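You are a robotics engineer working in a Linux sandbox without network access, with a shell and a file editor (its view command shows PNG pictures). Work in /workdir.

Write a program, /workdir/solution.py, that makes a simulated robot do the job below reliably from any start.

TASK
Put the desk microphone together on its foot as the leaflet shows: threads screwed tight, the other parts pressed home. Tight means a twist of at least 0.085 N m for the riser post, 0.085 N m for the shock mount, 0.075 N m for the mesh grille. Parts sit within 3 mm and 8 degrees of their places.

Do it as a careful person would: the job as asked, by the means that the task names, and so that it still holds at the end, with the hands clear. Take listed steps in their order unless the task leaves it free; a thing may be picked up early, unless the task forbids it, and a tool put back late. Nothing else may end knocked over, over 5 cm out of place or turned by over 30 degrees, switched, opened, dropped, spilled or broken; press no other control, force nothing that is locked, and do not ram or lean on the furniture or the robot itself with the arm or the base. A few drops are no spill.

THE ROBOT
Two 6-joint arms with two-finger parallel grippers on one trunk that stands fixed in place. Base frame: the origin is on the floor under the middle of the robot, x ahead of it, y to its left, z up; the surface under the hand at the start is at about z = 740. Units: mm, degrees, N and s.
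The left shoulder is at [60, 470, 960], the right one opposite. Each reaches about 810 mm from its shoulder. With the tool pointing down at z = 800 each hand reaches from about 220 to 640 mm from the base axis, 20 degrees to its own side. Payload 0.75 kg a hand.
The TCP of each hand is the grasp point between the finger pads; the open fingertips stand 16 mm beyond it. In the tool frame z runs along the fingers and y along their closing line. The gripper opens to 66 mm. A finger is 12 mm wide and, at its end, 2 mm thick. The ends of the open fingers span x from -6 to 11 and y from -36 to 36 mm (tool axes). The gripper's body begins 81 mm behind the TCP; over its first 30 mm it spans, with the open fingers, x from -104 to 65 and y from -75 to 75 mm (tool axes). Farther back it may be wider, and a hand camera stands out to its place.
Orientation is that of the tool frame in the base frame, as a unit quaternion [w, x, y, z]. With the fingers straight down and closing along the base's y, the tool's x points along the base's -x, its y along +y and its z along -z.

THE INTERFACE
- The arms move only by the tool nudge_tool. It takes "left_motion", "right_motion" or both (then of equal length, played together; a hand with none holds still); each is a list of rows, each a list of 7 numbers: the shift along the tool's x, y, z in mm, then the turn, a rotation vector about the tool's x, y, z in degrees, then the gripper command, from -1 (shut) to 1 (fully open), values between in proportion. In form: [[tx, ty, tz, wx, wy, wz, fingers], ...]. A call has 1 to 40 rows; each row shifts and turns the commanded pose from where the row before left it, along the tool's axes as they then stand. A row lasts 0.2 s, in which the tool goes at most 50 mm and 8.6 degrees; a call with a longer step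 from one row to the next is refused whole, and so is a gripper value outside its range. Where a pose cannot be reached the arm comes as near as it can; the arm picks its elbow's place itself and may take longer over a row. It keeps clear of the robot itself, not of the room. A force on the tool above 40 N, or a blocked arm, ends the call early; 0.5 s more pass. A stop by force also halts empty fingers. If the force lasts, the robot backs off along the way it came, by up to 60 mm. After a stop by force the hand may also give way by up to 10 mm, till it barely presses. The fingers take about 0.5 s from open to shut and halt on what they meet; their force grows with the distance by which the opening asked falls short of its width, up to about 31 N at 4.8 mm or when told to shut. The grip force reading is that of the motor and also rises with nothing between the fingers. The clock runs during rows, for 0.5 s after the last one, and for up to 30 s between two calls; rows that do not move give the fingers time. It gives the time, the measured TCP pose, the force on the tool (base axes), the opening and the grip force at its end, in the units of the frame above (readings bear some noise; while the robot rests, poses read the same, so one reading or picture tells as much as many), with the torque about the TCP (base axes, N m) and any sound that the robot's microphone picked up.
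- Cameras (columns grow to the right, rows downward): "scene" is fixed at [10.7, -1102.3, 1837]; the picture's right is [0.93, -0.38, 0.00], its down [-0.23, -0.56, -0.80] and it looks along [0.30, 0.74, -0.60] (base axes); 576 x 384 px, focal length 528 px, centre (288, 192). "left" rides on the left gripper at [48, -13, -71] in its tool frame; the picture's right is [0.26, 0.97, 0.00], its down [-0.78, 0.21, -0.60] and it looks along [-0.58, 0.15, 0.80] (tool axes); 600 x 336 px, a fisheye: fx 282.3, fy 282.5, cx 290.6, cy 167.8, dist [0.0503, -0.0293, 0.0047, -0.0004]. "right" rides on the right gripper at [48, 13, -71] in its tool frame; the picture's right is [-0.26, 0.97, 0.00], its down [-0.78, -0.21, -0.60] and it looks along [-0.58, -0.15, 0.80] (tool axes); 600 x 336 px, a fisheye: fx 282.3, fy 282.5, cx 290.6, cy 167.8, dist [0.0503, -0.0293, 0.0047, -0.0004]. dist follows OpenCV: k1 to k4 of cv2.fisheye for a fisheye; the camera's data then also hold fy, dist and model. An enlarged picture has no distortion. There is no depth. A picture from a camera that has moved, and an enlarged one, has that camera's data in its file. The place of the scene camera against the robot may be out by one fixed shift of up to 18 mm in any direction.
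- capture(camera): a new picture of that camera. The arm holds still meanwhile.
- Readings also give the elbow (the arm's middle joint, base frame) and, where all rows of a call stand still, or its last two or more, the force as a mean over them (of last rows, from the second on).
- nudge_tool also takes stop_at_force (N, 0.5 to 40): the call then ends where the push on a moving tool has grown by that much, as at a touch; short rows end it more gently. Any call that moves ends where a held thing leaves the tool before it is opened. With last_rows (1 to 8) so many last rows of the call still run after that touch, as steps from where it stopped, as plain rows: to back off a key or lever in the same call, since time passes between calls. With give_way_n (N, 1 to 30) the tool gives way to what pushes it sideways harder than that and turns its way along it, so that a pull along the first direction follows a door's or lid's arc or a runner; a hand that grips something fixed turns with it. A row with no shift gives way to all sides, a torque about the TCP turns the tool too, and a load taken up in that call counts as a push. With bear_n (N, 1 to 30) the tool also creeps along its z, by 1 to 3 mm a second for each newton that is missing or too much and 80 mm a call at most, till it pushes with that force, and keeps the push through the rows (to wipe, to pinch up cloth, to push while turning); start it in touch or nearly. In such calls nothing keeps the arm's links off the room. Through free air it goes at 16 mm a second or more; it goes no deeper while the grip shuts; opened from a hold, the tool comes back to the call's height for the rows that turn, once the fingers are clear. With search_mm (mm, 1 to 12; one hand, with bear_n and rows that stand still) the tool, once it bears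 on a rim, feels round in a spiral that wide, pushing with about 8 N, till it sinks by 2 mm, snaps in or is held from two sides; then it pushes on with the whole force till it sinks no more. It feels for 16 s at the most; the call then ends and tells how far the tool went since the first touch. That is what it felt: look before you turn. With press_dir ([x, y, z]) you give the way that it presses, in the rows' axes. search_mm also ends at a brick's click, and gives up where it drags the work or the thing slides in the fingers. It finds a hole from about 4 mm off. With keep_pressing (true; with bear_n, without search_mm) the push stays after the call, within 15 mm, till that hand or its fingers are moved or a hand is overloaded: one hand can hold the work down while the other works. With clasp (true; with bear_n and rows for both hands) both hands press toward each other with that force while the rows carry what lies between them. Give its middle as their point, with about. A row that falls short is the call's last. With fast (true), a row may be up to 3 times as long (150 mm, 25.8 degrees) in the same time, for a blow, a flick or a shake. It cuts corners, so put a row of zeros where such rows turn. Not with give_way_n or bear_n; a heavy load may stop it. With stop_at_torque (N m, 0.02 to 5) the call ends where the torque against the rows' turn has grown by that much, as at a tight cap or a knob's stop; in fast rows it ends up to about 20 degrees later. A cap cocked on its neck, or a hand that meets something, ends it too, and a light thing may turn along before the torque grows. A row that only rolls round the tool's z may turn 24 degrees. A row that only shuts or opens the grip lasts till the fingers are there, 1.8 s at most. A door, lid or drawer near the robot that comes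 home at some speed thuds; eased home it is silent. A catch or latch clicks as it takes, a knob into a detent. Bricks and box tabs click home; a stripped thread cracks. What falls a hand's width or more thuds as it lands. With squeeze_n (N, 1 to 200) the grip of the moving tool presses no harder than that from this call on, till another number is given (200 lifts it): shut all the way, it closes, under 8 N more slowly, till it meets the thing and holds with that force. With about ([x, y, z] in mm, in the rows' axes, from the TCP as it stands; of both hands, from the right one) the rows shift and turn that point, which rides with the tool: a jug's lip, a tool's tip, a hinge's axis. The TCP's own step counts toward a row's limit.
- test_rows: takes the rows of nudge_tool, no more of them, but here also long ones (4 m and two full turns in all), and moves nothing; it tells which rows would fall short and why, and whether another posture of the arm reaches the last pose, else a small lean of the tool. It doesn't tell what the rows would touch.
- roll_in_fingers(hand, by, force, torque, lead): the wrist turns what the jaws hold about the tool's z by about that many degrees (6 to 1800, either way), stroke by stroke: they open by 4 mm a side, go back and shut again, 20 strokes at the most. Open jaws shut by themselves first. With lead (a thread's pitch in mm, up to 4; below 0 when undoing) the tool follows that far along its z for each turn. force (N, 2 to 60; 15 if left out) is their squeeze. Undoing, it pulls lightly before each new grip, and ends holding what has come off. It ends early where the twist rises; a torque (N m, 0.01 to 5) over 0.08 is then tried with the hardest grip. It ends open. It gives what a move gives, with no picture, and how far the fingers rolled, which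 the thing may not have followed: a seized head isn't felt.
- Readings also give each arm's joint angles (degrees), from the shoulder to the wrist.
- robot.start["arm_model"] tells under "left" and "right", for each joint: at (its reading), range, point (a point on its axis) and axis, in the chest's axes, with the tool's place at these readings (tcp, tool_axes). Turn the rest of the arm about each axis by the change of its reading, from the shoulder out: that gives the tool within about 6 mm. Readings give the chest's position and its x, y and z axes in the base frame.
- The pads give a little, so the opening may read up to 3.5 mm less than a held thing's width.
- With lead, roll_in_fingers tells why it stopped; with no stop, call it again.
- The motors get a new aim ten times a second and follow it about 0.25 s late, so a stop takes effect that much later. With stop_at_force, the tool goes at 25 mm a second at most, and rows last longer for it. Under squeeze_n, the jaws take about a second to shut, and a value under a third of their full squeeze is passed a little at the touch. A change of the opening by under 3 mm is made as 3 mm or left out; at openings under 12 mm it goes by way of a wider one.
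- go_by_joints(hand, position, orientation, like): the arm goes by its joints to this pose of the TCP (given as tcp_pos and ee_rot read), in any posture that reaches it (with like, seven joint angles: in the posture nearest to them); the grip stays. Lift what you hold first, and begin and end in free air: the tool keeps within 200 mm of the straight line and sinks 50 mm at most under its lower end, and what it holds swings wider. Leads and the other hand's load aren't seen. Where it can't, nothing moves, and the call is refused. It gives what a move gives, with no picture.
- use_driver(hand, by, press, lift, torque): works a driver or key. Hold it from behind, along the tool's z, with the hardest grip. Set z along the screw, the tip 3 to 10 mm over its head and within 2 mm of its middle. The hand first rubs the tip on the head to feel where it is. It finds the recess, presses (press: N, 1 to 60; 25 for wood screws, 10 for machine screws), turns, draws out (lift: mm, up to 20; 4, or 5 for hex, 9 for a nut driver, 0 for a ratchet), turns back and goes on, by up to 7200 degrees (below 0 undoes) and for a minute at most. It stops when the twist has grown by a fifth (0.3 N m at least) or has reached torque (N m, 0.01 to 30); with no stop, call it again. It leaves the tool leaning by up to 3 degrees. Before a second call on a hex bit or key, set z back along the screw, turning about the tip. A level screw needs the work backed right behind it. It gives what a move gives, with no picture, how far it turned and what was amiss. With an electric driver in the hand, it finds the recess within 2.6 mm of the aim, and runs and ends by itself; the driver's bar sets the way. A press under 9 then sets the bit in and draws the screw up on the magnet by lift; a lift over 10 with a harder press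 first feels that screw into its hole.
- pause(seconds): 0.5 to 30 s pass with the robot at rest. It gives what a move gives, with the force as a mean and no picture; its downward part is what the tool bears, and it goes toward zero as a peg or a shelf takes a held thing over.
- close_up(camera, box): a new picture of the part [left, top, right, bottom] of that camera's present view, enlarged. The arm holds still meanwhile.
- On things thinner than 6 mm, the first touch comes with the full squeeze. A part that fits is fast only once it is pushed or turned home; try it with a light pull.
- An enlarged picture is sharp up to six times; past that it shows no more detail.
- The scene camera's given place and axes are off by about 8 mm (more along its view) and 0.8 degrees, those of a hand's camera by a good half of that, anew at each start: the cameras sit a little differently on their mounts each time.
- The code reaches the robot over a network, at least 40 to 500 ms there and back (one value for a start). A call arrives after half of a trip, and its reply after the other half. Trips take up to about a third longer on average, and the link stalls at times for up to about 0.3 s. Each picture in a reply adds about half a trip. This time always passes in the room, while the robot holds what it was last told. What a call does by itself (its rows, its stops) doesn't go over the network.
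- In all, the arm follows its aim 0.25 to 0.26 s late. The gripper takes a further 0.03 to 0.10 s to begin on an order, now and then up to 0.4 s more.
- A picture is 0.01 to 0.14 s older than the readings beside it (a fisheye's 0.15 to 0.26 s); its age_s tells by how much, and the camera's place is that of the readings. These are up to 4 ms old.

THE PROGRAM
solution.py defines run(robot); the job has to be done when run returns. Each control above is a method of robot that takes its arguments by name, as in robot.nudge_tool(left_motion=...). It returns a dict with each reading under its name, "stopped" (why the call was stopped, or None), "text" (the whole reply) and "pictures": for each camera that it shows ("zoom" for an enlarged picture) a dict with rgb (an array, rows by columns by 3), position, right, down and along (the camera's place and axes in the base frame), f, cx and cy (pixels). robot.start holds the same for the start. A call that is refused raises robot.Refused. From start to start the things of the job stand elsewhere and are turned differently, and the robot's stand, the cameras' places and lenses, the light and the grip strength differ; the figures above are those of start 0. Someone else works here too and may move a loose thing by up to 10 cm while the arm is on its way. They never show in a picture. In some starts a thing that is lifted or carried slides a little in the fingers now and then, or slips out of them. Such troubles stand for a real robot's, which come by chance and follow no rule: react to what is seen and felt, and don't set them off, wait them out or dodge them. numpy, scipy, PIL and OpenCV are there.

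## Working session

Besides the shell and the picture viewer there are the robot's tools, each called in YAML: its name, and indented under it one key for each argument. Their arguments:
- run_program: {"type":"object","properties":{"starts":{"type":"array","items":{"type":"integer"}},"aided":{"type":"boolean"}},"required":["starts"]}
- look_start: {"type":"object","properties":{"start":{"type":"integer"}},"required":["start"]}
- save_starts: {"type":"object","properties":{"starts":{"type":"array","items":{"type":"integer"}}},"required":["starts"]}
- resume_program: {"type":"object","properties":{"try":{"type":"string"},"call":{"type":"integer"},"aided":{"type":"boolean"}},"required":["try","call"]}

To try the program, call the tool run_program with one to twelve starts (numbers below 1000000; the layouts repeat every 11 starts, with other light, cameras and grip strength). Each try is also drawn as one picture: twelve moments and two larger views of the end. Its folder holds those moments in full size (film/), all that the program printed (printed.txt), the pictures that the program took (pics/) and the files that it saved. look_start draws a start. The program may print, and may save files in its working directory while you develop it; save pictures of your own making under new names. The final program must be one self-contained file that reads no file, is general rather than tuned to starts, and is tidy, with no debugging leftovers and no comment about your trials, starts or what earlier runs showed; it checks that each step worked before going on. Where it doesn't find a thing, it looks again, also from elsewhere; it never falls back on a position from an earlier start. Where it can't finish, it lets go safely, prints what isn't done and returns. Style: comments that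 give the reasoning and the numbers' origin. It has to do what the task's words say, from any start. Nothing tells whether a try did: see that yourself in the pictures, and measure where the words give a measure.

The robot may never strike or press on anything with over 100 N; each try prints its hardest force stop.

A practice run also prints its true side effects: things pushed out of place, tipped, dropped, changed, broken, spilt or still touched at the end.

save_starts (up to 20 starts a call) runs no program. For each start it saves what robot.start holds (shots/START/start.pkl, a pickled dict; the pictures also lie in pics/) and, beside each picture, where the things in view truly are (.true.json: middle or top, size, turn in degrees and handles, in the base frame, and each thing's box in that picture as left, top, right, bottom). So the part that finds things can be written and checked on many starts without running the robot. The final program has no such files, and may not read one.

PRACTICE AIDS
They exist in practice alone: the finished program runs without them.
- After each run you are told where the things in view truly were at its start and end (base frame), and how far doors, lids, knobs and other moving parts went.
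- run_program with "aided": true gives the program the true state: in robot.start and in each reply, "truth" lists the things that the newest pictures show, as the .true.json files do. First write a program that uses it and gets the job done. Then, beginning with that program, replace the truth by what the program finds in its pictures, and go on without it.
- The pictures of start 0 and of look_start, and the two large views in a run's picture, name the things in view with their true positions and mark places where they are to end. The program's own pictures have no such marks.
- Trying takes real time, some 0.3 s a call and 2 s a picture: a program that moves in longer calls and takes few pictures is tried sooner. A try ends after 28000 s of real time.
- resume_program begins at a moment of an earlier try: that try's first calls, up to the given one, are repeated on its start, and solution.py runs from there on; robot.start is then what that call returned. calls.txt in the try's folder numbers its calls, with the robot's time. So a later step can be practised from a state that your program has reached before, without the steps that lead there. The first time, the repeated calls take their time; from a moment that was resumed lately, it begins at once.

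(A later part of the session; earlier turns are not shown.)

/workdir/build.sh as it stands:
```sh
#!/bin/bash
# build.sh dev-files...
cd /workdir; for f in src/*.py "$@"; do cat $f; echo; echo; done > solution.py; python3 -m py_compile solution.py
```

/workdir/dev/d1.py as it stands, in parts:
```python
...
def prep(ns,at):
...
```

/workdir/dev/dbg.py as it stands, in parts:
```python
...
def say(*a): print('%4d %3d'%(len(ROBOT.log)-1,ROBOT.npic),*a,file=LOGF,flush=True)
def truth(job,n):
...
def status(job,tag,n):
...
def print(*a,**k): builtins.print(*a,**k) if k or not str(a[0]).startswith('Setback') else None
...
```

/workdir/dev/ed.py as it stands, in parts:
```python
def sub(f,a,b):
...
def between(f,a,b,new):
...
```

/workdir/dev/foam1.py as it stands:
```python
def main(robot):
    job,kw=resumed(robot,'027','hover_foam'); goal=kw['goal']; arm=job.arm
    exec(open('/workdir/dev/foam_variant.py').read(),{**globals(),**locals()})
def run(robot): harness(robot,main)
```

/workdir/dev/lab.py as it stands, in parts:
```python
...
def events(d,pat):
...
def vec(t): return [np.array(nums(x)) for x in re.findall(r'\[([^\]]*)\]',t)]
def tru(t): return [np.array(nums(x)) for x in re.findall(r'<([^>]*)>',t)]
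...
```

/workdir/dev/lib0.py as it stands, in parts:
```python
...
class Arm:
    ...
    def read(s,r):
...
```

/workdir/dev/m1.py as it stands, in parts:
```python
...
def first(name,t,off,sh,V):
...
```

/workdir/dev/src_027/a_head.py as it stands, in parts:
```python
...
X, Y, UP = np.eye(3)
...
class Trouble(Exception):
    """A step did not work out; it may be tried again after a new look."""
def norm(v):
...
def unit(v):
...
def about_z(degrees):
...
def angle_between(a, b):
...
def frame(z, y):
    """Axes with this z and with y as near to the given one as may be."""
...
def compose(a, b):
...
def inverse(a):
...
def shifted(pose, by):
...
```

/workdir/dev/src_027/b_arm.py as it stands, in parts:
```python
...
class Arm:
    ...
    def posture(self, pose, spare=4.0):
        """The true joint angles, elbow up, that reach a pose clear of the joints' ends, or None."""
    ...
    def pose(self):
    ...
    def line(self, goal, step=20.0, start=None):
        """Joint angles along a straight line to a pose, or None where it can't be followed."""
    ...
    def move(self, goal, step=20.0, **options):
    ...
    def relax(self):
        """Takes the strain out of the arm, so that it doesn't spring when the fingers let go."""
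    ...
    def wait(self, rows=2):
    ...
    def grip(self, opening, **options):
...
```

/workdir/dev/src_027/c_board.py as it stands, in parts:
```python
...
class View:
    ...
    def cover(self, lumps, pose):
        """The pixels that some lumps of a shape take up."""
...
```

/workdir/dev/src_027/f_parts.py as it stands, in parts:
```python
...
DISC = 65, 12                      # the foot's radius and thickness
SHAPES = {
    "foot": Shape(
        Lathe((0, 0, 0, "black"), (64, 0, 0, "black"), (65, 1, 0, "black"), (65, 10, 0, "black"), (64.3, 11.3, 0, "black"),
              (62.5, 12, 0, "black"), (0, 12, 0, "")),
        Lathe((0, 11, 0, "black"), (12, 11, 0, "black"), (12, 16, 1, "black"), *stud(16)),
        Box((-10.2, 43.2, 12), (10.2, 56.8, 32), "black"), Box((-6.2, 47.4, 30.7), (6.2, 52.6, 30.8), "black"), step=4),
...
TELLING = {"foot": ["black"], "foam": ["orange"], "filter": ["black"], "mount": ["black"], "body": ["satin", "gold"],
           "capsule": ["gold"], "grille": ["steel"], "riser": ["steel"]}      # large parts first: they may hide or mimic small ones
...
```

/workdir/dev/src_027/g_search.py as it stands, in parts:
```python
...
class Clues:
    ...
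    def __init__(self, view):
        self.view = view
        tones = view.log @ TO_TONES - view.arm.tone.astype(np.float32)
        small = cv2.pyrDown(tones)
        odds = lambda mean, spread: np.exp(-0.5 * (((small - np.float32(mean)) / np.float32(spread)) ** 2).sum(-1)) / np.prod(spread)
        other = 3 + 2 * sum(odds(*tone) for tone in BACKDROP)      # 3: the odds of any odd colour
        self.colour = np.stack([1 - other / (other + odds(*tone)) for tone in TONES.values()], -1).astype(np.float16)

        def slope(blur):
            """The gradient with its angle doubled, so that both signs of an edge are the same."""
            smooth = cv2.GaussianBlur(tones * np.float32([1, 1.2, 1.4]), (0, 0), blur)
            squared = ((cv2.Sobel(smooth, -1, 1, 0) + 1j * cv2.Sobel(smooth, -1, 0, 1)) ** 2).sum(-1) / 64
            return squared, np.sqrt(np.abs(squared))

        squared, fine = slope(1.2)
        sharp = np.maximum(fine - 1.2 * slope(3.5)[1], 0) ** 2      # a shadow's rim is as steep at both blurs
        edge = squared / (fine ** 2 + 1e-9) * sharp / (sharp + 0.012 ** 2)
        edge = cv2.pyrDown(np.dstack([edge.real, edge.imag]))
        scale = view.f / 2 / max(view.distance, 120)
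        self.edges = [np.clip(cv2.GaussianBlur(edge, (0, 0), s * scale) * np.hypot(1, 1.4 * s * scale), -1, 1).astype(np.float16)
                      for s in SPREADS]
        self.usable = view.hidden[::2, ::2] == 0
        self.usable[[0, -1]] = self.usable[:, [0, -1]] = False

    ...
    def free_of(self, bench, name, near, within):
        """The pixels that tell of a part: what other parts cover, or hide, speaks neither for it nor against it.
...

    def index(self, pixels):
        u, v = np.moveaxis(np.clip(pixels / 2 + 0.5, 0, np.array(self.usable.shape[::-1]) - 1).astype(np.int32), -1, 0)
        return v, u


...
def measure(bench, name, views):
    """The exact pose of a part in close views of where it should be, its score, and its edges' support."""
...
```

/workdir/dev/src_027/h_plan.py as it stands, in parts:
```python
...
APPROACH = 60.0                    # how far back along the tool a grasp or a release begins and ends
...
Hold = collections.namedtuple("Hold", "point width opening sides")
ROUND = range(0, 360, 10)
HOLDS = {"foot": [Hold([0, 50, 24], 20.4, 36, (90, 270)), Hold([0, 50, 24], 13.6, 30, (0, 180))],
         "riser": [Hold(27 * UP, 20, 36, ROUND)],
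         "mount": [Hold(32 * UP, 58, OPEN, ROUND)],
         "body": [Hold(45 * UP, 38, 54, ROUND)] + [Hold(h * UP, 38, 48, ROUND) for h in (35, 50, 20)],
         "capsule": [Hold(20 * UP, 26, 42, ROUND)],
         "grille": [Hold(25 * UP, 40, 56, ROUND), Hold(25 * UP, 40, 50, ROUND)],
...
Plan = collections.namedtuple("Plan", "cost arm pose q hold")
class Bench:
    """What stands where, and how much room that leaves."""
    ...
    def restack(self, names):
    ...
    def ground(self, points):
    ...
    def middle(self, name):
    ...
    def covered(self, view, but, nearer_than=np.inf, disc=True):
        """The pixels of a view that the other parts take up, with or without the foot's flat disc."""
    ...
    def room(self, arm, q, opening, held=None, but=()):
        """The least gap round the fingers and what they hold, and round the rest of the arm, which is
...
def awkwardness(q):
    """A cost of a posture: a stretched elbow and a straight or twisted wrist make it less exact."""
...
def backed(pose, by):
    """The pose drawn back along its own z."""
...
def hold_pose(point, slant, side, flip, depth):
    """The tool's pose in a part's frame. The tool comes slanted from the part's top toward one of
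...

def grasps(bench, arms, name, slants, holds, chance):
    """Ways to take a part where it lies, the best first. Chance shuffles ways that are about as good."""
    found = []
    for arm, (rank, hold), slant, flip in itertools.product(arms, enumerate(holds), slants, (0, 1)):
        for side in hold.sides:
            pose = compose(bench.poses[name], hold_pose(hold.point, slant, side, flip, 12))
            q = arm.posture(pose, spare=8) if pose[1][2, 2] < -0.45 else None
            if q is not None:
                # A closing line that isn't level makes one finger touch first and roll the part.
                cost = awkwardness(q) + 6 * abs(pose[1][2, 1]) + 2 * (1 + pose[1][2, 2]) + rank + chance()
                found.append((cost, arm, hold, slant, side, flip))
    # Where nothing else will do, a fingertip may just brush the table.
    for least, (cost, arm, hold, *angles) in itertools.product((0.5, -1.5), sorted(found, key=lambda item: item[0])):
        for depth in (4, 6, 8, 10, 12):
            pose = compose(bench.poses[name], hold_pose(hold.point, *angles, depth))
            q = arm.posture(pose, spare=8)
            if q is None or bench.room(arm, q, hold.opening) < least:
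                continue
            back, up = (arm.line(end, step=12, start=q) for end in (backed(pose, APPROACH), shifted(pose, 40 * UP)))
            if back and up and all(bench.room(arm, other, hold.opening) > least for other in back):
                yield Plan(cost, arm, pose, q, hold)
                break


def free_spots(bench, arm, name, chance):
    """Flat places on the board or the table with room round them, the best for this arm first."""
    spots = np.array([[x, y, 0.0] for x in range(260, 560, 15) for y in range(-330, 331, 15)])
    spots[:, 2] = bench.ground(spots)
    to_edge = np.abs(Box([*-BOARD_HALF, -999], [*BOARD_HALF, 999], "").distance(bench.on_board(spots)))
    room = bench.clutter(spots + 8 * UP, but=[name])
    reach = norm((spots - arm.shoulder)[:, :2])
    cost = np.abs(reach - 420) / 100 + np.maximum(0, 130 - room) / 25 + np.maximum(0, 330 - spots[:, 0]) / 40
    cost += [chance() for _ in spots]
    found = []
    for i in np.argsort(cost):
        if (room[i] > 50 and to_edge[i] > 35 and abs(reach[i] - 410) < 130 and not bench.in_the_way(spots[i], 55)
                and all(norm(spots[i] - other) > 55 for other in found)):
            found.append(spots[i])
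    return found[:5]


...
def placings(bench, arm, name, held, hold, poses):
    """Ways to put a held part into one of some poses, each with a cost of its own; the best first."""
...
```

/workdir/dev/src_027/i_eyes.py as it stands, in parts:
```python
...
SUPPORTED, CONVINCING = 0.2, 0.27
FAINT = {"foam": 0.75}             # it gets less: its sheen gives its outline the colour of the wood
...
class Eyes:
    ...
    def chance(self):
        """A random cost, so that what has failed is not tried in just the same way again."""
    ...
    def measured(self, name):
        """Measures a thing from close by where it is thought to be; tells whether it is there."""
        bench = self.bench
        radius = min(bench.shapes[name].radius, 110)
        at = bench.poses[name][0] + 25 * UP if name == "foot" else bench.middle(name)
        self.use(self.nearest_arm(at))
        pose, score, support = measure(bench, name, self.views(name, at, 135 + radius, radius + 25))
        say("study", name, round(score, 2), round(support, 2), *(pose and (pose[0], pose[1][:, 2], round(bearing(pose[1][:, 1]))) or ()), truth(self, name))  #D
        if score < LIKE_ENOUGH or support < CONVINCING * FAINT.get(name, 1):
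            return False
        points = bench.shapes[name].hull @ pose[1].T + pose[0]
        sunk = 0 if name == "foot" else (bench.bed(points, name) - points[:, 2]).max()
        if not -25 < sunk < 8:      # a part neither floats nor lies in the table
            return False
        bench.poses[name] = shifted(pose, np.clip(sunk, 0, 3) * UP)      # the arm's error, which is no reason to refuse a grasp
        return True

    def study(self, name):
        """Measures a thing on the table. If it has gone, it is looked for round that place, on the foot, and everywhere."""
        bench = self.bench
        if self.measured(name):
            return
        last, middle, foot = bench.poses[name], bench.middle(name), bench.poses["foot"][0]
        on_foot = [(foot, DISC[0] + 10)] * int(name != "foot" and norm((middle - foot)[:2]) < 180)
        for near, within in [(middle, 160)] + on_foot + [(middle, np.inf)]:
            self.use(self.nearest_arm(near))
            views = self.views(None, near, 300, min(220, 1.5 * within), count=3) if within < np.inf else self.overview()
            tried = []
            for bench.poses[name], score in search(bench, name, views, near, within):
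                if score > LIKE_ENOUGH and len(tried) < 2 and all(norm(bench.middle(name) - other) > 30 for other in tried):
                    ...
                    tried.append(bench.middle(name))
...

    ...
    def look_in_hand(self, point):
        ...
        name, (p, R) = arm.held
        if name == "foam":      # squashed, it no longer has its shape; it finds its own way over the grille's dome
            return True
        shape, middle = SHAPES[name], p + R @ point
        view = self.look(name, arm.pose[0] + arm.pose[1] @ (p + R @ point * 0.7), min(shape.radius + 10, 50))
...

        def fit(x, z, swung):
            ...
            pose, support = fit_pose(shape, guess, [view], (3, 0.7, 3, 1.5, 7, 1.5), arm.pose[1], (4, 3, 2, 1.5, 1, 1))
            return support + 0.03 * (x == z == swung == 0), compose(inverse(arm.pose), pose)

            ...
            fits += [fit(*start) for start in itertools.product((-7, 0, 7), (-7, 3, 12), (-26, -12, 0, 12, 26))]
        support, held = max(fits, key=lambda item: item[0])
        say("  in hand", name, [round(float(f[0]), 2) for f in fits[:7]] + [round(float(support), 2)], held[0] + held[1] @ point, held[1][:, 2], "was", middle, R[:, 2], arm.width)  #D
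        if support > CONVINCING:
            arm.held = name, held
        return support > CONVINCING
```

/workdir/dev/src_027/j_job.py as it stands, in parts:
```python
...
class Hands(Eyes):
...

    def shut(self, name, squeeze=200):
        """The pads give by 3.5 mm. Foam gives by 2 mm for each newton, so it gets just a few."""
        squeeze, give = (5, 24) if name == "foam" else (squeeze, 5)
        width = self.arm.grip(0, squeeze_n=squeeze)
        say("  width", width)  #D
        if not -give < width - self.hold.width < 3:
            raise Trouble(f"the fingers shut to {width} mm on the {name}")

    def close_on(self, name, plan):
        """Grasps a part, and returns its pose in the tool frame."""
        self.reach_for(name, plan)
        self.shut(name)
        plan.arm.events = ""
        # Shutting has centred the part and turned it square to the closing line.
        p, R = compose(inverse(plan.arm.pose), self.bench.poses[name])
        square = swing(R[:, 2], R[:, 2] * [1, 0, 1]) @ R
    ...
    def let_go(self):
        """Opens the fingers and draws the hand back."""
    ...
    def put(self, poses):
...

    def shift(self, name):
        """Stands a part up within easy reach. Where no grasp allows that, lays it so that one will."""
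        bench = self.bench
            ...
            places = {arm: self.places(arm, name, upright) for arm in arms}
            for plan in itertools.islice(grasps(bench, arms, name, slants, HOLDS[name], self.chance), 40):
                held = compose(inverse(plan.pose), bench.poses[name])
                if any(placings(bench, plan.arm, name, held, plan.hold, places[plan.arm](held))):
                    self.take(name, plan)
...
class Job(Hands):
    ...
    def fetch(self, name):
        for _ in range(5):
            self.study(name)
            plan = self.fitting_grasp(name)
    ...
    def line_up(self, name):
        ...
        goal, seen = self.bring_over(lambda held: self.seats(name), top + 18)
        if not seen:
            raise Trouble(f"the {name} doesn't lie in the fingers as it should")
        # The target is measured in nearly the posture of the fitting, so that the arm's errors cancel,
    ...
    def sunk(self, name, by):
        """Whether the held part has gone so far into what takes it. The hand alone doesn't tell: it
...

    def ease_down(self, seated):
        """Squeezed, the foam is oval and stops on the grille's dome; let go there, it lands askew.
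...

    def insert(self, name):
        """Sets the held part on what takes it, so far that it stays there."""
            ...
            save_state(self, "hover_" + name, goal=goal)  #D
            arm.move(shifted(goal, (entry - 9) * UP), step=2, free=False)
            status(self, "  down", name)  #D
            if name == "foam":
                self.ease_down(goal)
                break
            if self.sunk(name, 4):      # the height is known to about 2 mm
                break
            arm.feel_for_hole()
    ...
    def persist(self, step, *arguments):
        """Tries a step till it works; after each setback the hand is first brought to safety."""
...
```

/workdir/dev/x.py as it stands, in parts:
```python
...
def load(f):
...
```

```bash
cd /workdir; cat dev/slips.py | head -30; python3 dev/slips.py 026 | cut -c1-200; python3 dev/slips.py 027 | cut -c1-200; grep -h "study body" runs/027_start*/dbg.txt | awk '{print}' | cut -c1-120 | awk '$7>600 || substr($7,2)+0>600' | head -20
```

```text
exec(open('/workdir/dev/lab.py').read())
for d in sorted(sum((glob.glob(f'runs/{r}_*') for r in sys.argv[1:]),[])):
    E=list(events(d,'take|TROUBLE.*left the tool')); L=None; k=0
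    for j,(c,n,t) in enumerate(E):
        if t.startswith('take'): k+=t.split()[1]!='foot'; continue
        tk=[e for e in E[:j] if e[2].startswith('take')][-1]; name,side=tk[2].split()[1:3]
        if name=='foam' and '025' in d: continue
        L=L or pickle.load(open(d+'/log.pkl','rb'))
        g=max(i for i in range(tk[0],c+1) if L[i][1].get('squeeze_n') and L[i][1][side+'_motion'][0][6]==-1) if any(L[i][1].get('squeeze_n') for i in range(tk[0],c+1)) else tk[0]
        r=L[c][2]; w,x,y,z=r[side+'_ee_rot']; R=Rotation.from_quat([x,y,z,w]).as_matrix()
        T=lambda i0,i1:[np.array(t['centre']) for e in L[i0:i1] for t in e[2].get('truth') or [] if t['name']==TN[name]]
        a=T(0,g+1)[-1]; b=(T(c+1,c+60) or [a*np.nan])[-1 if 0 else 0]
        bs=T(c+1,c+14)
        print(d[-11:],'take#%d'%k,name,'dt %.1f'%(r['time_s']-L[g][2]['time_s']),'calls',c-g,'moved',np.subtract(r[side+'_tcp_pos'],L[g][2][side+'_tcp_pos']).round(),'toolz',R[:,2].round(1),'w',r[side+'_gripper_width'],'from',a,'by',(bs[-1]-a) if bs else None,r.get('heard'))
026_start37 take#1 riser dt 2.5 calls 1 moved [-1.  1. 28.] toolz [ 0.5 -0.  -0.9] w 0.0 from [534.  83. 758.] by [0. 1. 0.] None
026_start41 take#6 body dt 6.2 calls 2 moved [-7.  0. 60.] toolz [-0.6  0.1 -0.8] w 0.0 from [342. 173. 759.] by [-69. -62.   0.] None
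027_start45 take#12 filter dt 10.6 calls 2 moved [-156. -206.  109.] toolz [-0.1 -0.6 -0.8] w 0.0 from [643. -48. 765.] by [-181. -189.  -16.] None
027_start46 take#1 riser dt 2.7 calls 1 moved [ 0. -2. 33.] toolz [ 0.1  0.  -1. ] w 0.0 from [456. -25. 758.] by [-5.  2.  0.] None
027_start46 take#6 body dt 2.7 calls 1 moved [-1. -0. 34.] toolz [ 0.5 -0.3 -0.8] w 0.0 from [668.  90. 767.] by [76.  1. -8.] None
027_start48 take#1 riser dt 5.0 calls 2 moved [ 16.   3. 126.] toolz [ 0.5 -0.1 -0.8] w 0.0 from [534.  85. 758.] by [  5. -45.   0.] None
027_start48 take#5 body dt 4.5 calls 2 moved [-24.   4.  28.] toolz [ 0.4 -0.6 -0.7] w 0.0 from [675. 109. 767.] by [38.  5. -8.] None
027_start54 take#1 riser dt 2.5 calls 1 moved [ 1.  2. 33.] toolz [ 0.5  0.1 -0.9] w 0.0 from [490. 131. 758.] by [2. 0. 0.] None
027_start54 take#2 riser dt 2.6 calls 1 moved [ 2.  2. 37.] toolz [ 0.5  0.2 -0.8] w 0.0 from [493. 130. 758.] by [0. 0. 0.] None
 302  69 study body 1.07 0.69 [615.68 263.18 766.41] [ 0.78 -0.63  0.01] -130 <642 237 767 y-129 t90>
 322  73 study body 1.02 0.65 [392.31 375.14 758.16] [-0.01 -1.    0.01] 3 <392 337 759 y180 t90>
 341  77 study body 1.22 0.68 [395.69 328.64 740.2 ] [-0. -0.  1.] 110 <395 326 775 y-73 t0>
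 401  95 study body 0.98 0.7 [641.77 161.61 766.39] [-0.17  0.99  0.01] 3 <632 200 767 y-170 t90>
 421  99 study body 1.2 0.68 [379.62 195.75 740.75] [0. 0. 1.] 91 <375 197 775 y25 t0>
 348  78 study body 1.01 0.72 [667.77 125.84 766.07] [ 0.01 -1.    0.  ] 180 <667 90 767 y-180 t90>
 365  83 study body 0.27 0.13 [676.34  95.15 818.02] [-0.44  0.13 -0.89] -109 <744 91 759 y173 t90>
 407 102 study body 0.24 0.1 [647.23  96.33 820.57] [ 0.2   0.05 -0.98] -76 <744 91 759 y173 t90>
 473 133 study body 0.37 0.27 [ 442.36 -210.04  756.2 ] [0.81 0.52 0.28] -140 <744 91 759 y173 t90>
 514 152 study body 0.34 0.27 [ 431.63 -205.39  763.44] [0.91 0.42 0.04] -146 <744 91 759 y173 t90>
 555 171 study body 0.35 0.24 [ 438.37 -206.96  759.32] [0.86 0.47 0.21] 146 <744 91 759 y173 t90>
 345  77 study body 0.99 0.62 [581.94 322.7  767.09] [ 0.82 -0.58  0.  ] 55 <617 299 767 y-126 t90>
 363  81 study body 1.02 0.64 [346.64 254.19 758.83] [-0.26 -0.96 -0.01] 170 <345 219 759 y164 t90>
 381  85 study body 1.16 0.67 [334.62 299.51 740.26] [0. 0. 1.] 87 <342 299 775 y-69 t0>
 338  80 study body 1.08 0.61 [649.67 140.54 767.19] [ 0.56 -0.83 -0.01] -144 <676 110 767 y-146 t90>
 357  85 study body 0.27 0.12 [650.28 110.23 774.47] [ 0.98 -0.1  -0.2 ] -22 <713 114 759 y12 t90>
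 367  90 study body 0.7 0.7 [697.89 150.45 759.55] [ 0.23 -0.97 -0.01] -1 <713 114 759 y12 t90>
 376  94 study body 0.76 0.69 [698.79 150.08 758.82] [ 0.23 -0.97 -0.01] -164 <713 114 759 y12 t90>
 411 110 study body 0.77 0.71 [698.41 150.15 758.88] [ 0.23 -0.97 -0.01] -161 <713 114 759 y12 t90>
 420 114 study body 0.55 0.22 [688.38 161.09 771.47] [ 0.15 -0.97 -0.18] -130 <713 114 759 y12 t90>
```

```bash
cd /workdir; cat > dev/d2.py <<'E'
exec(open('/workdir/dev/x.py').read().split("if __name__")[0])
for s in (46,48,45,47,44):
    d=f'runs/027_start{s}'; j=load(sorted(glob.glob(d+'/state*begin_body.pkl'))[0]); b=j.bench
    c,n,t=next(events(d,'study body')); p,z=vec(t)[:2]; b.poses['body']=p,frame(z,UP); print(s,b.middle('body'),z)
    for k,plan in enumerate(itertools.islice(grasps(b,j.arms,'body',(0,15,30,42,48,52,55,58,62),HOLDS['body'],lambda:0),0)): pass
    for slants in ((0,15,30,42,48,52,55,58,62),range(40,141,10)):
      out=[]
      for plan in itertools.islice(grasps(b,j.arms,'body',slants,HOLDS['body'],lambda:0),40):
        h=compose(inverse(plan.pose),b.poses['body']); dep=(h[0]+h[1]@plan.hold.point)[2]
        deep=dep
        for e in range(int(round(dep))-2,-8,-2):
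            P=backed(plan.pose,e-dep); q=plan.arm.posture(P,spare=8)
            if q is None or b.room(plan.arm,q,plan.hold.opening)<0.5: break
            deep=e
        out.append('%.1f:h%d d%d>%d t%d/%d'%(plan.cost,plan.hold.point[2],round(dep),round(deep),angle_between(plan.pose[1][:,2],-UP),90-angle_between(plan.pose[1][:,1],UP)))
      print('   ',len(out),' '.join(out[:8]))
E
python3 dev/d2.py
```

```text
46 [668.13  90.07 766.07] [ 0.01 -1.    0.  ]
    0 
    10 4.8:h35 d12>12 t41/29 4.9:h35 d12>12 t41/-29 5.1:h35 d12>12 t48/-29 5.4:h35 d12>12 t48/29 6.6:h20 d12>12 t35/29 6.9:h20 d12>12 t41/29 6.9:h20 d12>12 t35/-29 6.9:h20 d12>12 t41/-29
48 [669.68 110.89 766.83] [ 0.56 -0.83 -0.01]
    0 
    40 1.1:h45 d8>8 t49/0 1.5:h45 d12>12 t49/0 1.6:h45 d8>8 t40/9 2.2:h35 d4>-2 t49/0 2.4:h35 d10>10 t39/0 2.4:h45 d6>6 t40/-9 2.6:h35 d4>4 t40/9 3.1:h50 d12>12 t49/0
45 [635.72 196.87 766.75] [-0.17  0.99  0.01]
    40 0.5:h45 d4>0 t27/0 0.6:h45 d4>0 t31/0 0.7:h45 d4>0 t34/0 0.8:h45 d4>0 t27/0 0.8:h45 d4>0 t31/0 0.9:h45 d4>-2 t37/0 0.9:h45 d4>0 t34/0 0.9:h45 d4>-2 t37/0
    40 0.5:h45 d4>0 t29/0 0.8:h45 d4>0 t29/0 1.0:h45 d4>-2 t39/0 1.0:h45 d4>-2 t39/0 1.1:h45 d12>12 t19/0 1.2:h45 d4>4 t13/9 1.3:h45 d6>6 t19/0 1.3:h45 d10>10 t49/0
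47 [611.15 302.04 767.09] [ 0.82 -0.58  0.  ]
    0 
    40 0.9:h45 d4>0 t29/0 1.2:h45 d4>4 t22/9 1.4:h45 d4>0 t19/0 1.4:h45 d4>0 t9/0 1.8:h45 d4>0 t29/0 2.0:h35 d4>0 t29/0 2.2:h35 d4>4 t22/9 2.3:h45 d4>4 t31/10
44 [643.51 240.7  766.77] [ 0.78 -0.63  0.01]
    0 
    40 0.2:h45 d4>0 t20/0 0.4:h45 d4>0 t30/0 1.2:h35 d4>0 t20/0 1.2:h45 d4>4 t22/9 1.4:h35 d4>0 t30/0 1.4:h45 d4>0 t30/0 1.5:h45 d4>0 t20/0 1.5:h35 d4>0 t10/0
```

```bash
cd /workdir; for d in runs/02[4-7]_start*; do l=$(grep -m1 "found body" $d/dbg.txt | grep -o "<.*>"); t=$(grep -m1 "take body" $d/dbg.txt | cut -c20-90); s=${d##*start}; echo "$((s%11)) ${d#runs/} $l $(grep -m1 'study body' $d/dbg.txt | grep -o '<.*>') $t"; done | sort -n -s -k1,1 | awk '$1==2||$1==4||$1==6||$1==0||$1==1' | cut -c1-150
```

```text
0 024_start11 <642 237 767 y-129 t90>  
0 025_start22 <642 237 767 y-129 t90> <642 237 767 y-129 t90> left [ 19.15  60.99  47.4   11.18  53.97 -24.79] 0.4 [ 0.  0. 45.]
0 026_start33 <642 237 767 y-129 t90> <642 237 767 y-129 t90> left [ 20.82  59.2   51.07   4.96  49.82 -21.4 ] 0.4 [ 0.  0. 45.]
0 027_start44 <642 237 767 y-129 t90> <642 237 767 y-129 t90> left [ 20.75  58.91  51.62   4.78  49.33 -21.14] 0.4 [ 0.  0. 45.]
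0 027_start55 <642 237 767 y-129 t90> <642 237 767 y-129 t90> left [ 19.56  60.27  48.87   9.44  52.26 -24.16] 0.2 [ 0.  0. 45.]
1 024_start12 <635 201 767 y-167 t90>  
1 025_start23 <632 200 767 y-170 t90> <632 200 767 y-170 t90> left [ 14.55  65.95  43.09  40.17  62.91 -80.89] 1.2 [ 0.  0. 45.]
1 026_start34 <635 201 767 y-167 t90> <632 200 767 y-170 t90> left [ 17.53  62.66  46.82  27.84  57.88 104.15] 1.0 [ 0.  0. 45.]
1 027_start45 <635 201 767 y-167 t90> <632 200 767 y-170 t90> left [ 17.9   60.96  50.1   27.27  54.75 103.26] 1.2 [ 0.  0. 45.]
2 024_start13 <667 90 767 y-180 t90>  
2 025_start24 <667 90 767 y-180 t90> <667 90 767 y-180 t90> left [ 31.95  66.04  42.79   0.94  31.5  -64.38] 5.0 [ 0.  0. 35.]
2 026_start35 <667 90 767 y-180 t90> <667 90 767 y-180 t90> left [27.43 68.31 38.87 24.43 37.24 95.46] 4.8 [ 0.  0. 35.]
2 027_start46 <667 90 767 y-180 t90> <667 90 767 y-180 t90> left [ 31.91  66.93  40.49   1.43  34.05 -64.62] 4.9 [ 0.  0. 35.]
4 024_start15 <676 109 767 y-146 t90>  
4 025_start26 <676 109 767 y-146 t90> <676 109 767 y-146 t90> left [ 24.87  68.48  43.85  46.43  30.24 -65.12] 1.5 [ 0.  0. 45.]
4 026_start37 <676 109 767 y-146 t90> <676 109 767 y-146 t90> left [ 23.54  68.6   42.31  47.93  35.62 -62.06] 1.4 [ 0.  0. 45.]
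4 027_start48 <676 110 767 y-146 t90> <676 110 767 y-146 t90> left [ 25.11  67.54  45.75  46.7   28.53 -66.63] 1.8 [ 0.  0. 45.]
6 024_start17 <644 7 767 y-147 t90>  
6 025_start28 <644 7 767 y-147 t90> <643 7 767 y-147 t90> left [ 34.06  68.44  41.77  33.5   27.83 -47.26] 1.4 [ 0.  0. 45.]
6 026_start39 <644 7 767 y-147 t90> <643 7 767 y-147 t90> left [ 34.99  68.57  42.    28.19  25.31 -44.72] 2.1 [ 0.  0. 45.]
6 027_start50 <644 7 767 y-147 t90>  
```

```bash
cd /workdir; cat > /tmp/w6.py <<'E'
exec(open('/workdir/dev/lab.py').read())
S=collections.defaultdict(list)
for d in sorted(glob.glob('runs/02[567]_start*')):
    ev=list(events(d,'board')); 
    if not ev: continue
    b=Bench((vec(ev[0][2])[0],np.eye(3)))
    for c,n,t in events(d,'study (?!foot)'):
        name=t.split()[1]; v=vec(t); T=tru(t)
        if len(v)<2 or not T: continue
        sc,su=map(float,t.split()[2:4])
        if sc<0.5 or su<0.2: continue
        R=frame(v[1],about_z(float(t.split(']')[2].split()[0]))@X if abs(v[1][2])>0.9 else UP) if name!='filter' else None
        if R is None: continue
        pts=SHAPES[name].hull@R.T+v[0]; sunk=(b.ground(pts)-pts[:,2]).max(); err=norm(v[0]+R@SHAPES[name].middle-T[0][:3])
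        S[name].append((round(sunk,1),round(err),d[5:],c))
for k,v in S.items(): v.sort(); print(k,len(v),v[:5],v[-2:])
E
python3 /tmp/w6.py
```

```text
riser 89 [(np.float64(-17.3), 377, '027_start50', 263), (np.float64(-15.5), 377, '027_start50', 247), (np.float64(-11.1), 43, '027_start50', 198), (np.float64(-7.5), 391, '027_start50', 256), (np.float64(-1.7), 8, '027_start45', 158)] [(np.float64(1.8), 9, '025_start31', 119), (np.float64(2.1), 4, '027_start54', 197)]
mount 34 [(np.float64(-0.8), 6, '026_start33', 210), (np.float64(-0.6), 7, '025_start22', 212), (np.float64(-0.5), 6, '027_start54', 306), (np.float64(-0.5), 7, '027_start44', 218), (np.float64(-0.5), 7, '027_start55', 253)] [(np.float64(0.9), 7, '026_start42', 212), (np.float64(1.5), 7, '027_start49', 229)]
body 96 [(np.float64(-1.1), 24, '027_start48', 420), (np.float64(-0.9), 3, '025_start32', 323), (np.float64(-0.9), 6, '026_start42', 396), (np.float64(-0.8), 3, '027_start54', 429), (np.float64(-0.8), 5, '027_start45', 421)] [(np.float64(1.5), 5, '025_start27', 338), (np.float64(1.9), 6, '027_start49', 371)]
capsule 46 [(np.float64(-5.5), 391, '026_start34', 564), (np.float64(-2.4), 369, '026_start34', 546), (np.float64(-2.1), 7, '027_start45', 478), (np.float64(-2.0), 7, '027_start45', 459), (np.float64(-1.9), 7, '025_start23', 466)] [(np.float64(1.1), 7, '026_start38', 365), (np.float64(12.1), 367, '026_start34', 535)]
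grille 103 [(np.float64(-4.3), 22, '025_start24', 541), (np.float64(-3.3), 18, '027_start52', 437), (np.float64(-1.3), 3, '027_start51', 452), (np.float64(-1.0), 3, '025_start24', 612), (np.float64(-0.9), 2, '025_start25', 640)] [(np.float64(2.1), 7, '027_start47', 86), (np.float64(2.5), 4, '025_start24', 581)]
foam 59 [(np.float64(-3.0), 3, '025_start23', 809), (np.float64(-2.0), 3, '025_start24', 817), (np.float64(-1.9), 3, '025_start24', 781), (np.float64(-1.7), 4, '027_start52', 541), (np.float64(-1.5), 3, '027_start51', 561)] [(np.float64(2.6), 8, '027_start53', 526), (np.float64(3.0), 7, '026_start42', 755)]
```

```bash
cd /workdir; cat > /tmp/e1.py <<'E'
exec(open('/workdir/dev/ed.py').read())
# A. deep grasps
between('src/h_plan.py','def grasps(','def free_spots(','''def grasps(bench, arms, name, slants, holds, chance, deepest=4):
    """Ways to take a part where it lies, the best first. Chance shuffles ways that are about as good.
    Depth is how far beyond the TCP the part lies; at 16 it would be at the very fingertips."""
    found = []
    for arm, (rank, hold), slant, flip in itertools.product(arms, enumerate(holds), slants, (0, 1)):
        for side in hold.sides:
            pose = compose(bench.poses[name], hold_pose(hold.point, slant, side, flip, 12))
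            q = arm.posture(pose, spare=8) if pose[1][2, 2] < -0.45 else None
            if q is not None:
                # A closing line that isn't level makes one finger touch first and roll the part.
                cost = awkwardness(q) + 6 * abs(pose[1][2, 1]) + 2 * (1 + pose[1][2, 2]) + rank + chance()
                found += [(cost + 0.15 * (depth - deepest), depth, len(found), arm, hold, (slant, side, flip))
                          for depth in range(deepest, 13, 2)]
    found.sort(key=lambda way: way[0])
    for least in (0.5, -1.5):      # where nothing else will do, a fingertip may just brush the table
        given = set()
        for cost, depth, number, arm, hold, angles in found:
            pose = compose(bench.poses[name], hold_pose(hold.point, *angles, depth))
            q = arm.posture(pose, spare=8)
            if number in given or q is None or bench.room(arm, q, hold.opening) < least:
                continue
            back, up = (arm.line(end, step=12, start=q) for end in (backed(pose, APPROACH), shifted(pose, 40 * UP)))
            if back and up and all(bench.room(arm, other, hold.opening) > least for other in back):
                given.add(number)
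                yield Plan(cost, arm, pose, q, hold)


''')
# B. draw near
sub('src/j_job.py','''    def shift(self, name):
        """Stands''','''    def draw_near(self, name, plan):
        """At the very end of the reach just the fingertips get round a part, which is no hold to carry
        it by. It is drawn nearer along the table first. Tells whether that was needed and could be done."""
        bench, arm = self.bench, plan.arm
        held = compose(inverse(plan.pose), bench.poses[name])
        toward = (arm.shoulder - plan.pose[0]) * [1, 1, 0]
        if norm(toward) < 660 or (held[0] + held[1] @ plan.hold.point)[2] < 9:
            return False
        for aside in (0, 25, -25):
            way = 65 * about_z(aside) @ unit(toward)
            path = arm.line(shifted(plan.pose, way + 6 * UP), step=8, start=arm.posture(shifted(plan.pose, 6 * UP)))
            if path and all(bench.room(arm, q, plan.hold.opening, (name, held), but=[name]) > 3.5 for q in path):
                held = self.close_on(name, plan)
                try:
                    arm.move(shifted(arm.pose, way), step=5, free=False)
                    say("  drawn", arm.q, arm.force, arm.width, truth(self, name))  #D
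                    arm.relax()
                finally:
                    bench.poses[name] = compose(arm.pose, held)
                self.let_go()
                return True
        return False

    def shift(self, name):
        """Stands''')
sub('src/j_job.py','HOLDS[name], self.chance), 40):\n                held = compose(inverse(plan.pose), bench.poses[name])\n','HOLDS[name], self.chance, deepest=-2), 40):\n                if SHAPES[name].round and self.draw_near(name, plan):\n                    return\n                held = compose(inverse(plan.pose), bench.poses[name])\n')
sub('src/j_job.py','for _ in range(5):\n            self.study(name)','for _ in range(6):\n            self.study(name)')
# C. foam
between('src/j_job.py','    def shut(self','    def close_on(','''    def shut(self, name, squeeze=200):
        arm = self.arm
        if name == "foam":
            # Half a newton flattens it by 3.5 mm, and any flatter it won't go over the grille. The robot
            # takes so light a hold for a lost one, unless the fingers have opened to it.
            arm.grip(self.hold.width - 7, squeeze_n=200)
            arm.grip(self.hold.width - 3.5)
            arm.wait(10)
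            return
        width = arm.grip(0, squeeze_n=squeeze)
        say("  width", width)  #D
        if not -5 < width - self.hold.width < 3:      # the pads give by 3.5 mm
            raise Trouble(f"the fingers shut to {width} mm on the {name}")

''')
between('src/j_job.py','    def ease_down(','    def insert(','')
sub('src/j_job.py','''            arm.move(shifted(goal, (entry - 9) * UP), step=2, free=False)
            status(self, "  down", name)  #D
            if name == "foam":
                self.ease_down(goal)
                break
            if self.sunk(name, 4):      # the height is known to about 2 mm
''','''            arm.move(shifted(goal, (entry - (16 if name == "foam" else 9)) * UP), step=2, free=False)
            status(self, "  down", name)  #D
            if name == "foam" or self.sunk(name, 4):      # the grille's dome guides the foam; heights are known to 2 mm
''')
sub('src/j_job.py','''        if not seen:
            raise Trouble(f"the {name} doesn't lie''','''        if not seen or SHAPES[name].round and angle_between(goal[1][:, 2], -UP) > 14:
            raise Trouble(f"the {name} doesn't lie''')
# D. look in hand
sub('src/i_eyes.py','''        if name == "foam":      # squashed, it no longer has its shape; it finds its own way over the grille's dome
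            return True
''','')
between('src/i_eyes.py','            return support + 0.03 * (x','        support, held = max(fits','''            held = compose(inverse(arm.pose), pose)
            # Seen from nearly above, a swing mimics a slide; the smaller change is the likelier one.
            return support + 0.03 * (x == z == swung == 0) - 0.003 * angle_between(held[1][:, 2], R[:, 2]), held

        starts = [(0, z, 0) for z in (0, -6, 5, 10, 14, 18)] + [(5, 0, 0), (-5, 0, 0), (0, 0, 12), (0, 0, -12)]
        fits = [fit(*start) for start in starts]
        if max(support for support, _ in fits) < 0.45:
            fits += [fit(*start) for start in itertools.product((-7, 0, 7), (-7, 3, 12), (-26, -12, 0, 12, 26))]
''')
sub('src/i_eyes.py','for f in fits[:7]]','for f in fits[:10]]')
sub('src/i_eyes.py','''        if support > CONVINCING:
            arm.held = name, held
        return support > CONVINCING''','''        seen = support > CONVINCING * FAINT.get(name, 1)
        if seen:
            arm.held = name, held
        return seen''')
# F
sub('src/i_eyes.py','''        if not -25 < sunk < 8:      # a part neither floats nor lies in the table''','''        if not (-25 if name == "filter" else -7) < sunk < 8:      # only the filter has rests that keep it off the table''')
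E
cat dev/ed.py; python3 /tmp/e1.py; grep -n "free_of" src/*.py
```

```text
def sub(f,a,b):
    f='/workdir/'+f; s=open(f).read(); assert s.count(a)==1,(f,a,s.count(a)); open(f,'w').write(s.replace(a,b))
def between(f,a,b,new):
    f='/workdir/'+f; s=open(f).read(); i=s.index(a); j=s.index(b,i) if b else len(s); open(f,'w').write(s[:i]+new+s[j:])
src/g_search.py:46:    def free_of(self, bench, name, near, within):
src/g_search.py:97:    usable = [clue.free_of(bench, name, near, within) for clue in clues]
src/g_search.py:160:    usable = [clue.free_of(bench, name, bench.middle(name), 20) for clue in clues]
```

```bash
cd /workdir; cat > /tmp/e2.py <<'E'
exec(open('/workdir/dev/ed.py').read())
sub('src/g_search.py','small = cv2.pyrDown(tones)\n        odds = lambda mean, spread: np.exp(-0.5 * (((small -','self.tones = cv2.pyrDown(tones)\n        odds = lambda mean, spread: np.exp(-0.5 * (((self.tones -')
between('src/g_search.py','    def free_of(','    def index(','''    def free_of(self, bench, name, near, within):
        """The pixels that tell of a part: what other parts cover, or hide, speaks neither for it nor against it.
        The foot's disc shines like steel, so it is free only for a part sought right there, and its own tone is struck out."""
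        by_foot = (near is not None and "black" not in TELLING[name]
                   and norm((near - bench.poses["foot"][0])[:2]) + within < DISC[0] + 35)
        if by_foot:
            disc = self.view.cover(bench.shapes["foot"].lumps[:1], bench.poses["foot"])[::2, ::2] * self.usable
            if disc.any():
                alike = norm((self.tones - np.median(self.tones[disc > 0], 0)) / [0.3, 0.1, 0.05]) < 1
                self.colour[alike & (cv2.dilate(disc, np.ones((9, 9))) > 0)] = 0
        return self.usable & ~bench.covered(self.view, but=name, disc=not by_foot)[::2, ::2]

''')
sub('src/i_eyes.py','''        on_foot = [(foot, DISC[0] + 10)] * int(name != "foot" and norm((middle - foot)[:2]) < 180)
''','''        on_foot = [] if name == "foot" else [(foot, DISC[0] + 10)]
''')
E
python3 /tmp/e2.py; cat >> dev/d1.py <<'E'
  for ns,at in (((60,61),[285,41.7,761.4]),((62,63),[326,10.5,761.8]),((62,63),[341,-13,762]),((48,49),[341,-13,762])):
    U=prep(ns,np.array(at)); b.poses['riser']=np.array(at)-26*UP,np.eye(3); P,s,su=measure(b,'riser',U); print(ns,'%.2f %.2f'%(s,su),P[0]+P[1]@SHAPES['riser'].middle,P[1][:,2])
E
python3 dev/d1.py | grep -v '^ *\[' 
```

```text
0.73 [335.2  -16.84 761.8 ] [-0.79 -0.61 -0.04]
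0.72 [335.02 -16.79 763.1 ] [-0.79 -0.61 -0.02]
0.72 [337.05 -14.26 763.24] [ 0.86  0.5  -0.07]
0.70 [337.48 -14.17 763.75] [ 0.86  0.51 -0.06]
0.62 [342.25 -10.29 764.85] [-0.89 -0.36  0.27]
0.55 [324.86 -23.09 763.7 ] [0.59 0.77 0.24]
0.45 [332.79 -31.55 769.  ] [ 0.51 -0.78  0.37]
0.45 [340.98 -10.89 767.64] [ 0.85  0.33 -0.4 ]
0.25 [443.9  -71.9  764.06] [-0.22  0.91  0.35]
0.25 [445.72 -80.62 759.97] [-0.02 -0.99 -0.12]
0.25 [448.76 -83.01 757.24] [-0.05 -1.   -0.05]
0.23 [446.15 -63.27 761.12] [ 0.12 -0.94 -0.33]
0.23 [447.07 -99.99 757.75] [-0.09 -0.99 -0.1 ]
0.23 [448.49 -98.71 758.06] [-0.03 -1.   -0.07]
0.22 [443.57 -90.57 764.1 ] [-0.24  0.89  0.39]
0.21 [447.67 -53.91 757.77] [-0.19 -0.98  0.1 ]
(60, 61) 0.31 0.22 [284.79  42.18 763.69] [ 0.52 -0.85 -0.02]
(62, 63) 0.83 0.59 [337.6  -14.57 763.3 ] [ 0.83  0.56 -0.04]
(62, 63) 0.85 0.62 [338.07 -14.43 763.01] [ 0.82  0.57 -0.02]
(48, 49) 0.77 0.41 [334.57 -14.83 766.68] [-0.85 -0.43  0.29]
```

View /workdir/m.png

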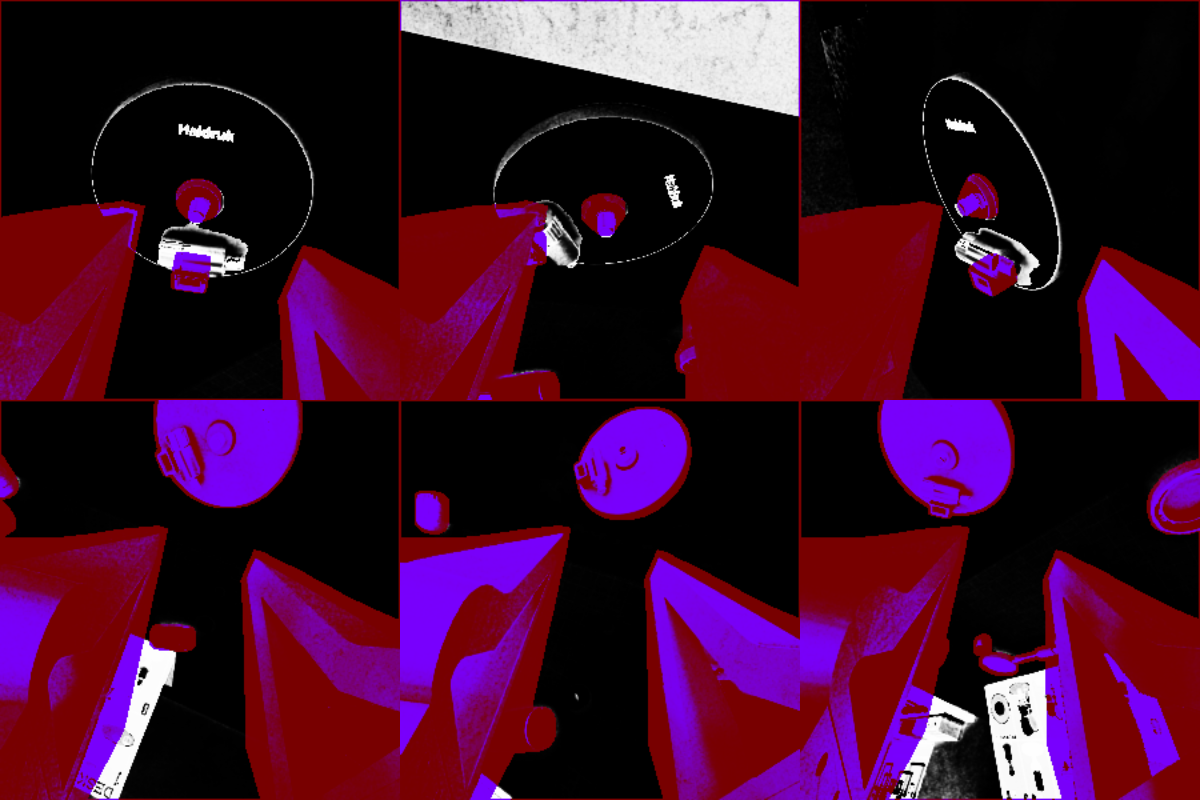

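```bash
cd /workdir; python3 - <<'E'
exec(open('/workdir/dev/ed.py').read())
sub('src/h_plan.py','"riser": [Hold(27 * UP, 20, 36, ROUND)],','"riser": [Hold(27 * UP, 20, 36, ROUND), Hold(7 * UP, 20, 30, ROUND), Hold(46 * UP, 9.5, 20, ROUND)],')
E
cat > dev/d3.py <<'E'
exec(open('/workdir/dev/d1.py').read().split("if __name__")[0])
import time
def tryshift(name):
    t=time.time()
    for upright, slants in [(True, (0, 15, 30, 42, 48, 52, 55, 58, 62)),(False, range(40, 141, 10))]:
        places={arm:j.places(arm,name,upright) for arm in j.arms}
        for plan in itertools.islice(grasps(b,j.arms,name,slants,HOLDS[name],lambda:0,deepest=-2),40):
            held=compose(inverse(plan.pose),b.poses[name])
            if any(placings(b,plan.arm,name,held,plan.hold,places[plan.arm](held))): return 'up%d h%d d%d %.0fs'%(upright,plan.hold.point[2],round((held[0]+held[1]@plan.hold.point)[2]),time.time()-t)
    return 'NONE %.0fs'%(time.time()-t)
j.setbacks=0; F=b.poses['foot']
R=frame([0.82,0.57,0],UP); b.poses['riser']=np.array([338,-14.4,761.5])-R@SHAPES['riser'].middle,R; print(tryshift('riser'))
for name,r,stack in (('riser',10,[]),('capsule',13,['riser','mount','body']),('body',19,['riser','mount']),('grille',20,['riser','mount','body','capsule'])):
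    b.restack(stack); b.poses.pop(name,None)
    for k in stack: b.poses.pop(k,None)
    for tag,c,ax in (('socket',[0,43-r,12+r],X),('side',[10+r+1,45,12+r],Y),('stem',[0,-12-r-1,12+r],X),('free',[45,0,12+r],Y),('radial',[45,0,12+r],X)):
        R=F[1]@frame(ax,UP); b.poses[name]=F[0]+F[1]@c-R@SHAPES[name].middle,R; print(name,tag,tryshift(name),flush=True)
    b.poses.pop(name)
E
python3 dev/d3.py
```

```text
Traceback (most recent call last):
  File "/workdir/dev/d3.py", line 1, in <module>
    exec(open('/workdir/dev/d1.py').read().split("if __name__")[0])
    ~~~~^^^^^^^^^^^^^^^^^^^^^^^^^^^^^^^^^^^^^^^^^^^^^^^^^^^^^^^^^^^
  File "<string>", line 1
    exec(open('/workdir/dev/x.py').read().split("
                                                ^
SyntaxError: unterminated string literal (detected at line 1)
```

```bash
cd /workdir; sed -i '1s/.*/exec(open("\/workdir\/dev\/d1.py").read().rsplit("if __name__",1)[0])/' dev/d3.py; python3 dev/d3.py
```

```text
up1 h46 d8 2s
riser socket up1 h46 d8 4s
riser side up1 h46 d2 2s
riser stem up0 h7 d10 7s
riser free up1 h27 d10 0s
riser radial up0 h27 d8 6s
capsule socket NONE 5s
capsule side NONE 4s
capsule stem NONE 5s
capsule free up1 h20 d12 0s
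capsule radial up0 h20 d12 4s
body socket up0 h20 d12 15s
body side up1 h20 d4 1s
body stem up1 h50 d12 9s
body free up1 h45 d6 0s
body radial up0 h45 d-2 10s
grille socket NONE 15s
grille side up1 h25 d10 1s
grille stem NONE 11s
grille free up1 h25 d8 1s
grille radial up0 h25 d12 6s
```

```bash
cd /workdir; cat > dev/foam_variant.py <<'E'
arm.move(shifted(arm.pose,25*UP),step=5); job.put(job.places(arm,'foam',True))
job.persist(job.fit,'foam')
E
python3 dev/fake.py 11 12 2>&1 | tail -5; ./build.sh dev/log.py dev/dbg.py dev/foam1.py
```

```text
11 10s 2124 footL1 riseR2 riseR0 mounL3 bodyL0 bodyL1 bodyL0 capsL0 grilL4 grilL2 grilL0 foamR0 filtR7 filtR0
12 8s 2125 grilR0 footL1 riseL3 riseL2 riseL0 mounL0 bodyL1 bodyL0 capsR0 capsR0 grilR0 foamR0 filtR7 filtR1
```

resume_program:
  try: "027_start44"
  call: 604
  aided: true

```text
start 44: the program ran to its end; ended at 1852 s after 139 calls; force stops 0; side effects: guest foam is still touched; picture: runs/033_start44/film.png
truly, at the start (base frame, mm): stand foot middle [525.0, 70.0, 764.0], turned -90.0 degrees; riser post middle [427.0, -121.0, 755.0], turned -179.0 degrees; shock mount middle [455.0, 341.0, 761.0], turned 71.0 degrees; microphone body middle [642.0, 237.0, 767.0], turned -129.0 degrees; microphone capsule middle [456.0, 190.0, 763.0], turned -116.0 degrees; mesh grille middle [477.0, -60.0, 768.0], turned -115.0 degrees; foam windscreen middle [473.0, -178.0, 778.0], turned 180.0 degrees; pop filter middle [643.0, -48.0, 765.0], turned 0.0 degrees; beige project board middle [565.0, 70.0, 750.0], turned -90.0 degrees
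truly, at the end (base frame, mm): stand foot middle [302.0, 5.0, 756.0], turned 26.0 degrees; riser post middle [302.0, 5.0, 784.0], turned -93.0 degrees; shock mount middle [302.0, 5.0, 817.0], turned 38.0 degrees; microphone body middle [302.0, 5.0, 849.0], turned -116.0 degrees; foam windscreen middle [360.0, -182.0, 770.0], turned 134.0 degrees; pop filter middle [643.0, -48.0, 765.0], turned 0.0 degrees; beige project board middle [565.0, 70.0, 750.0], turned -90.0 degrees
se Trouble("too many setbacks")
<run_path>.Trouble: too many setbacks
```

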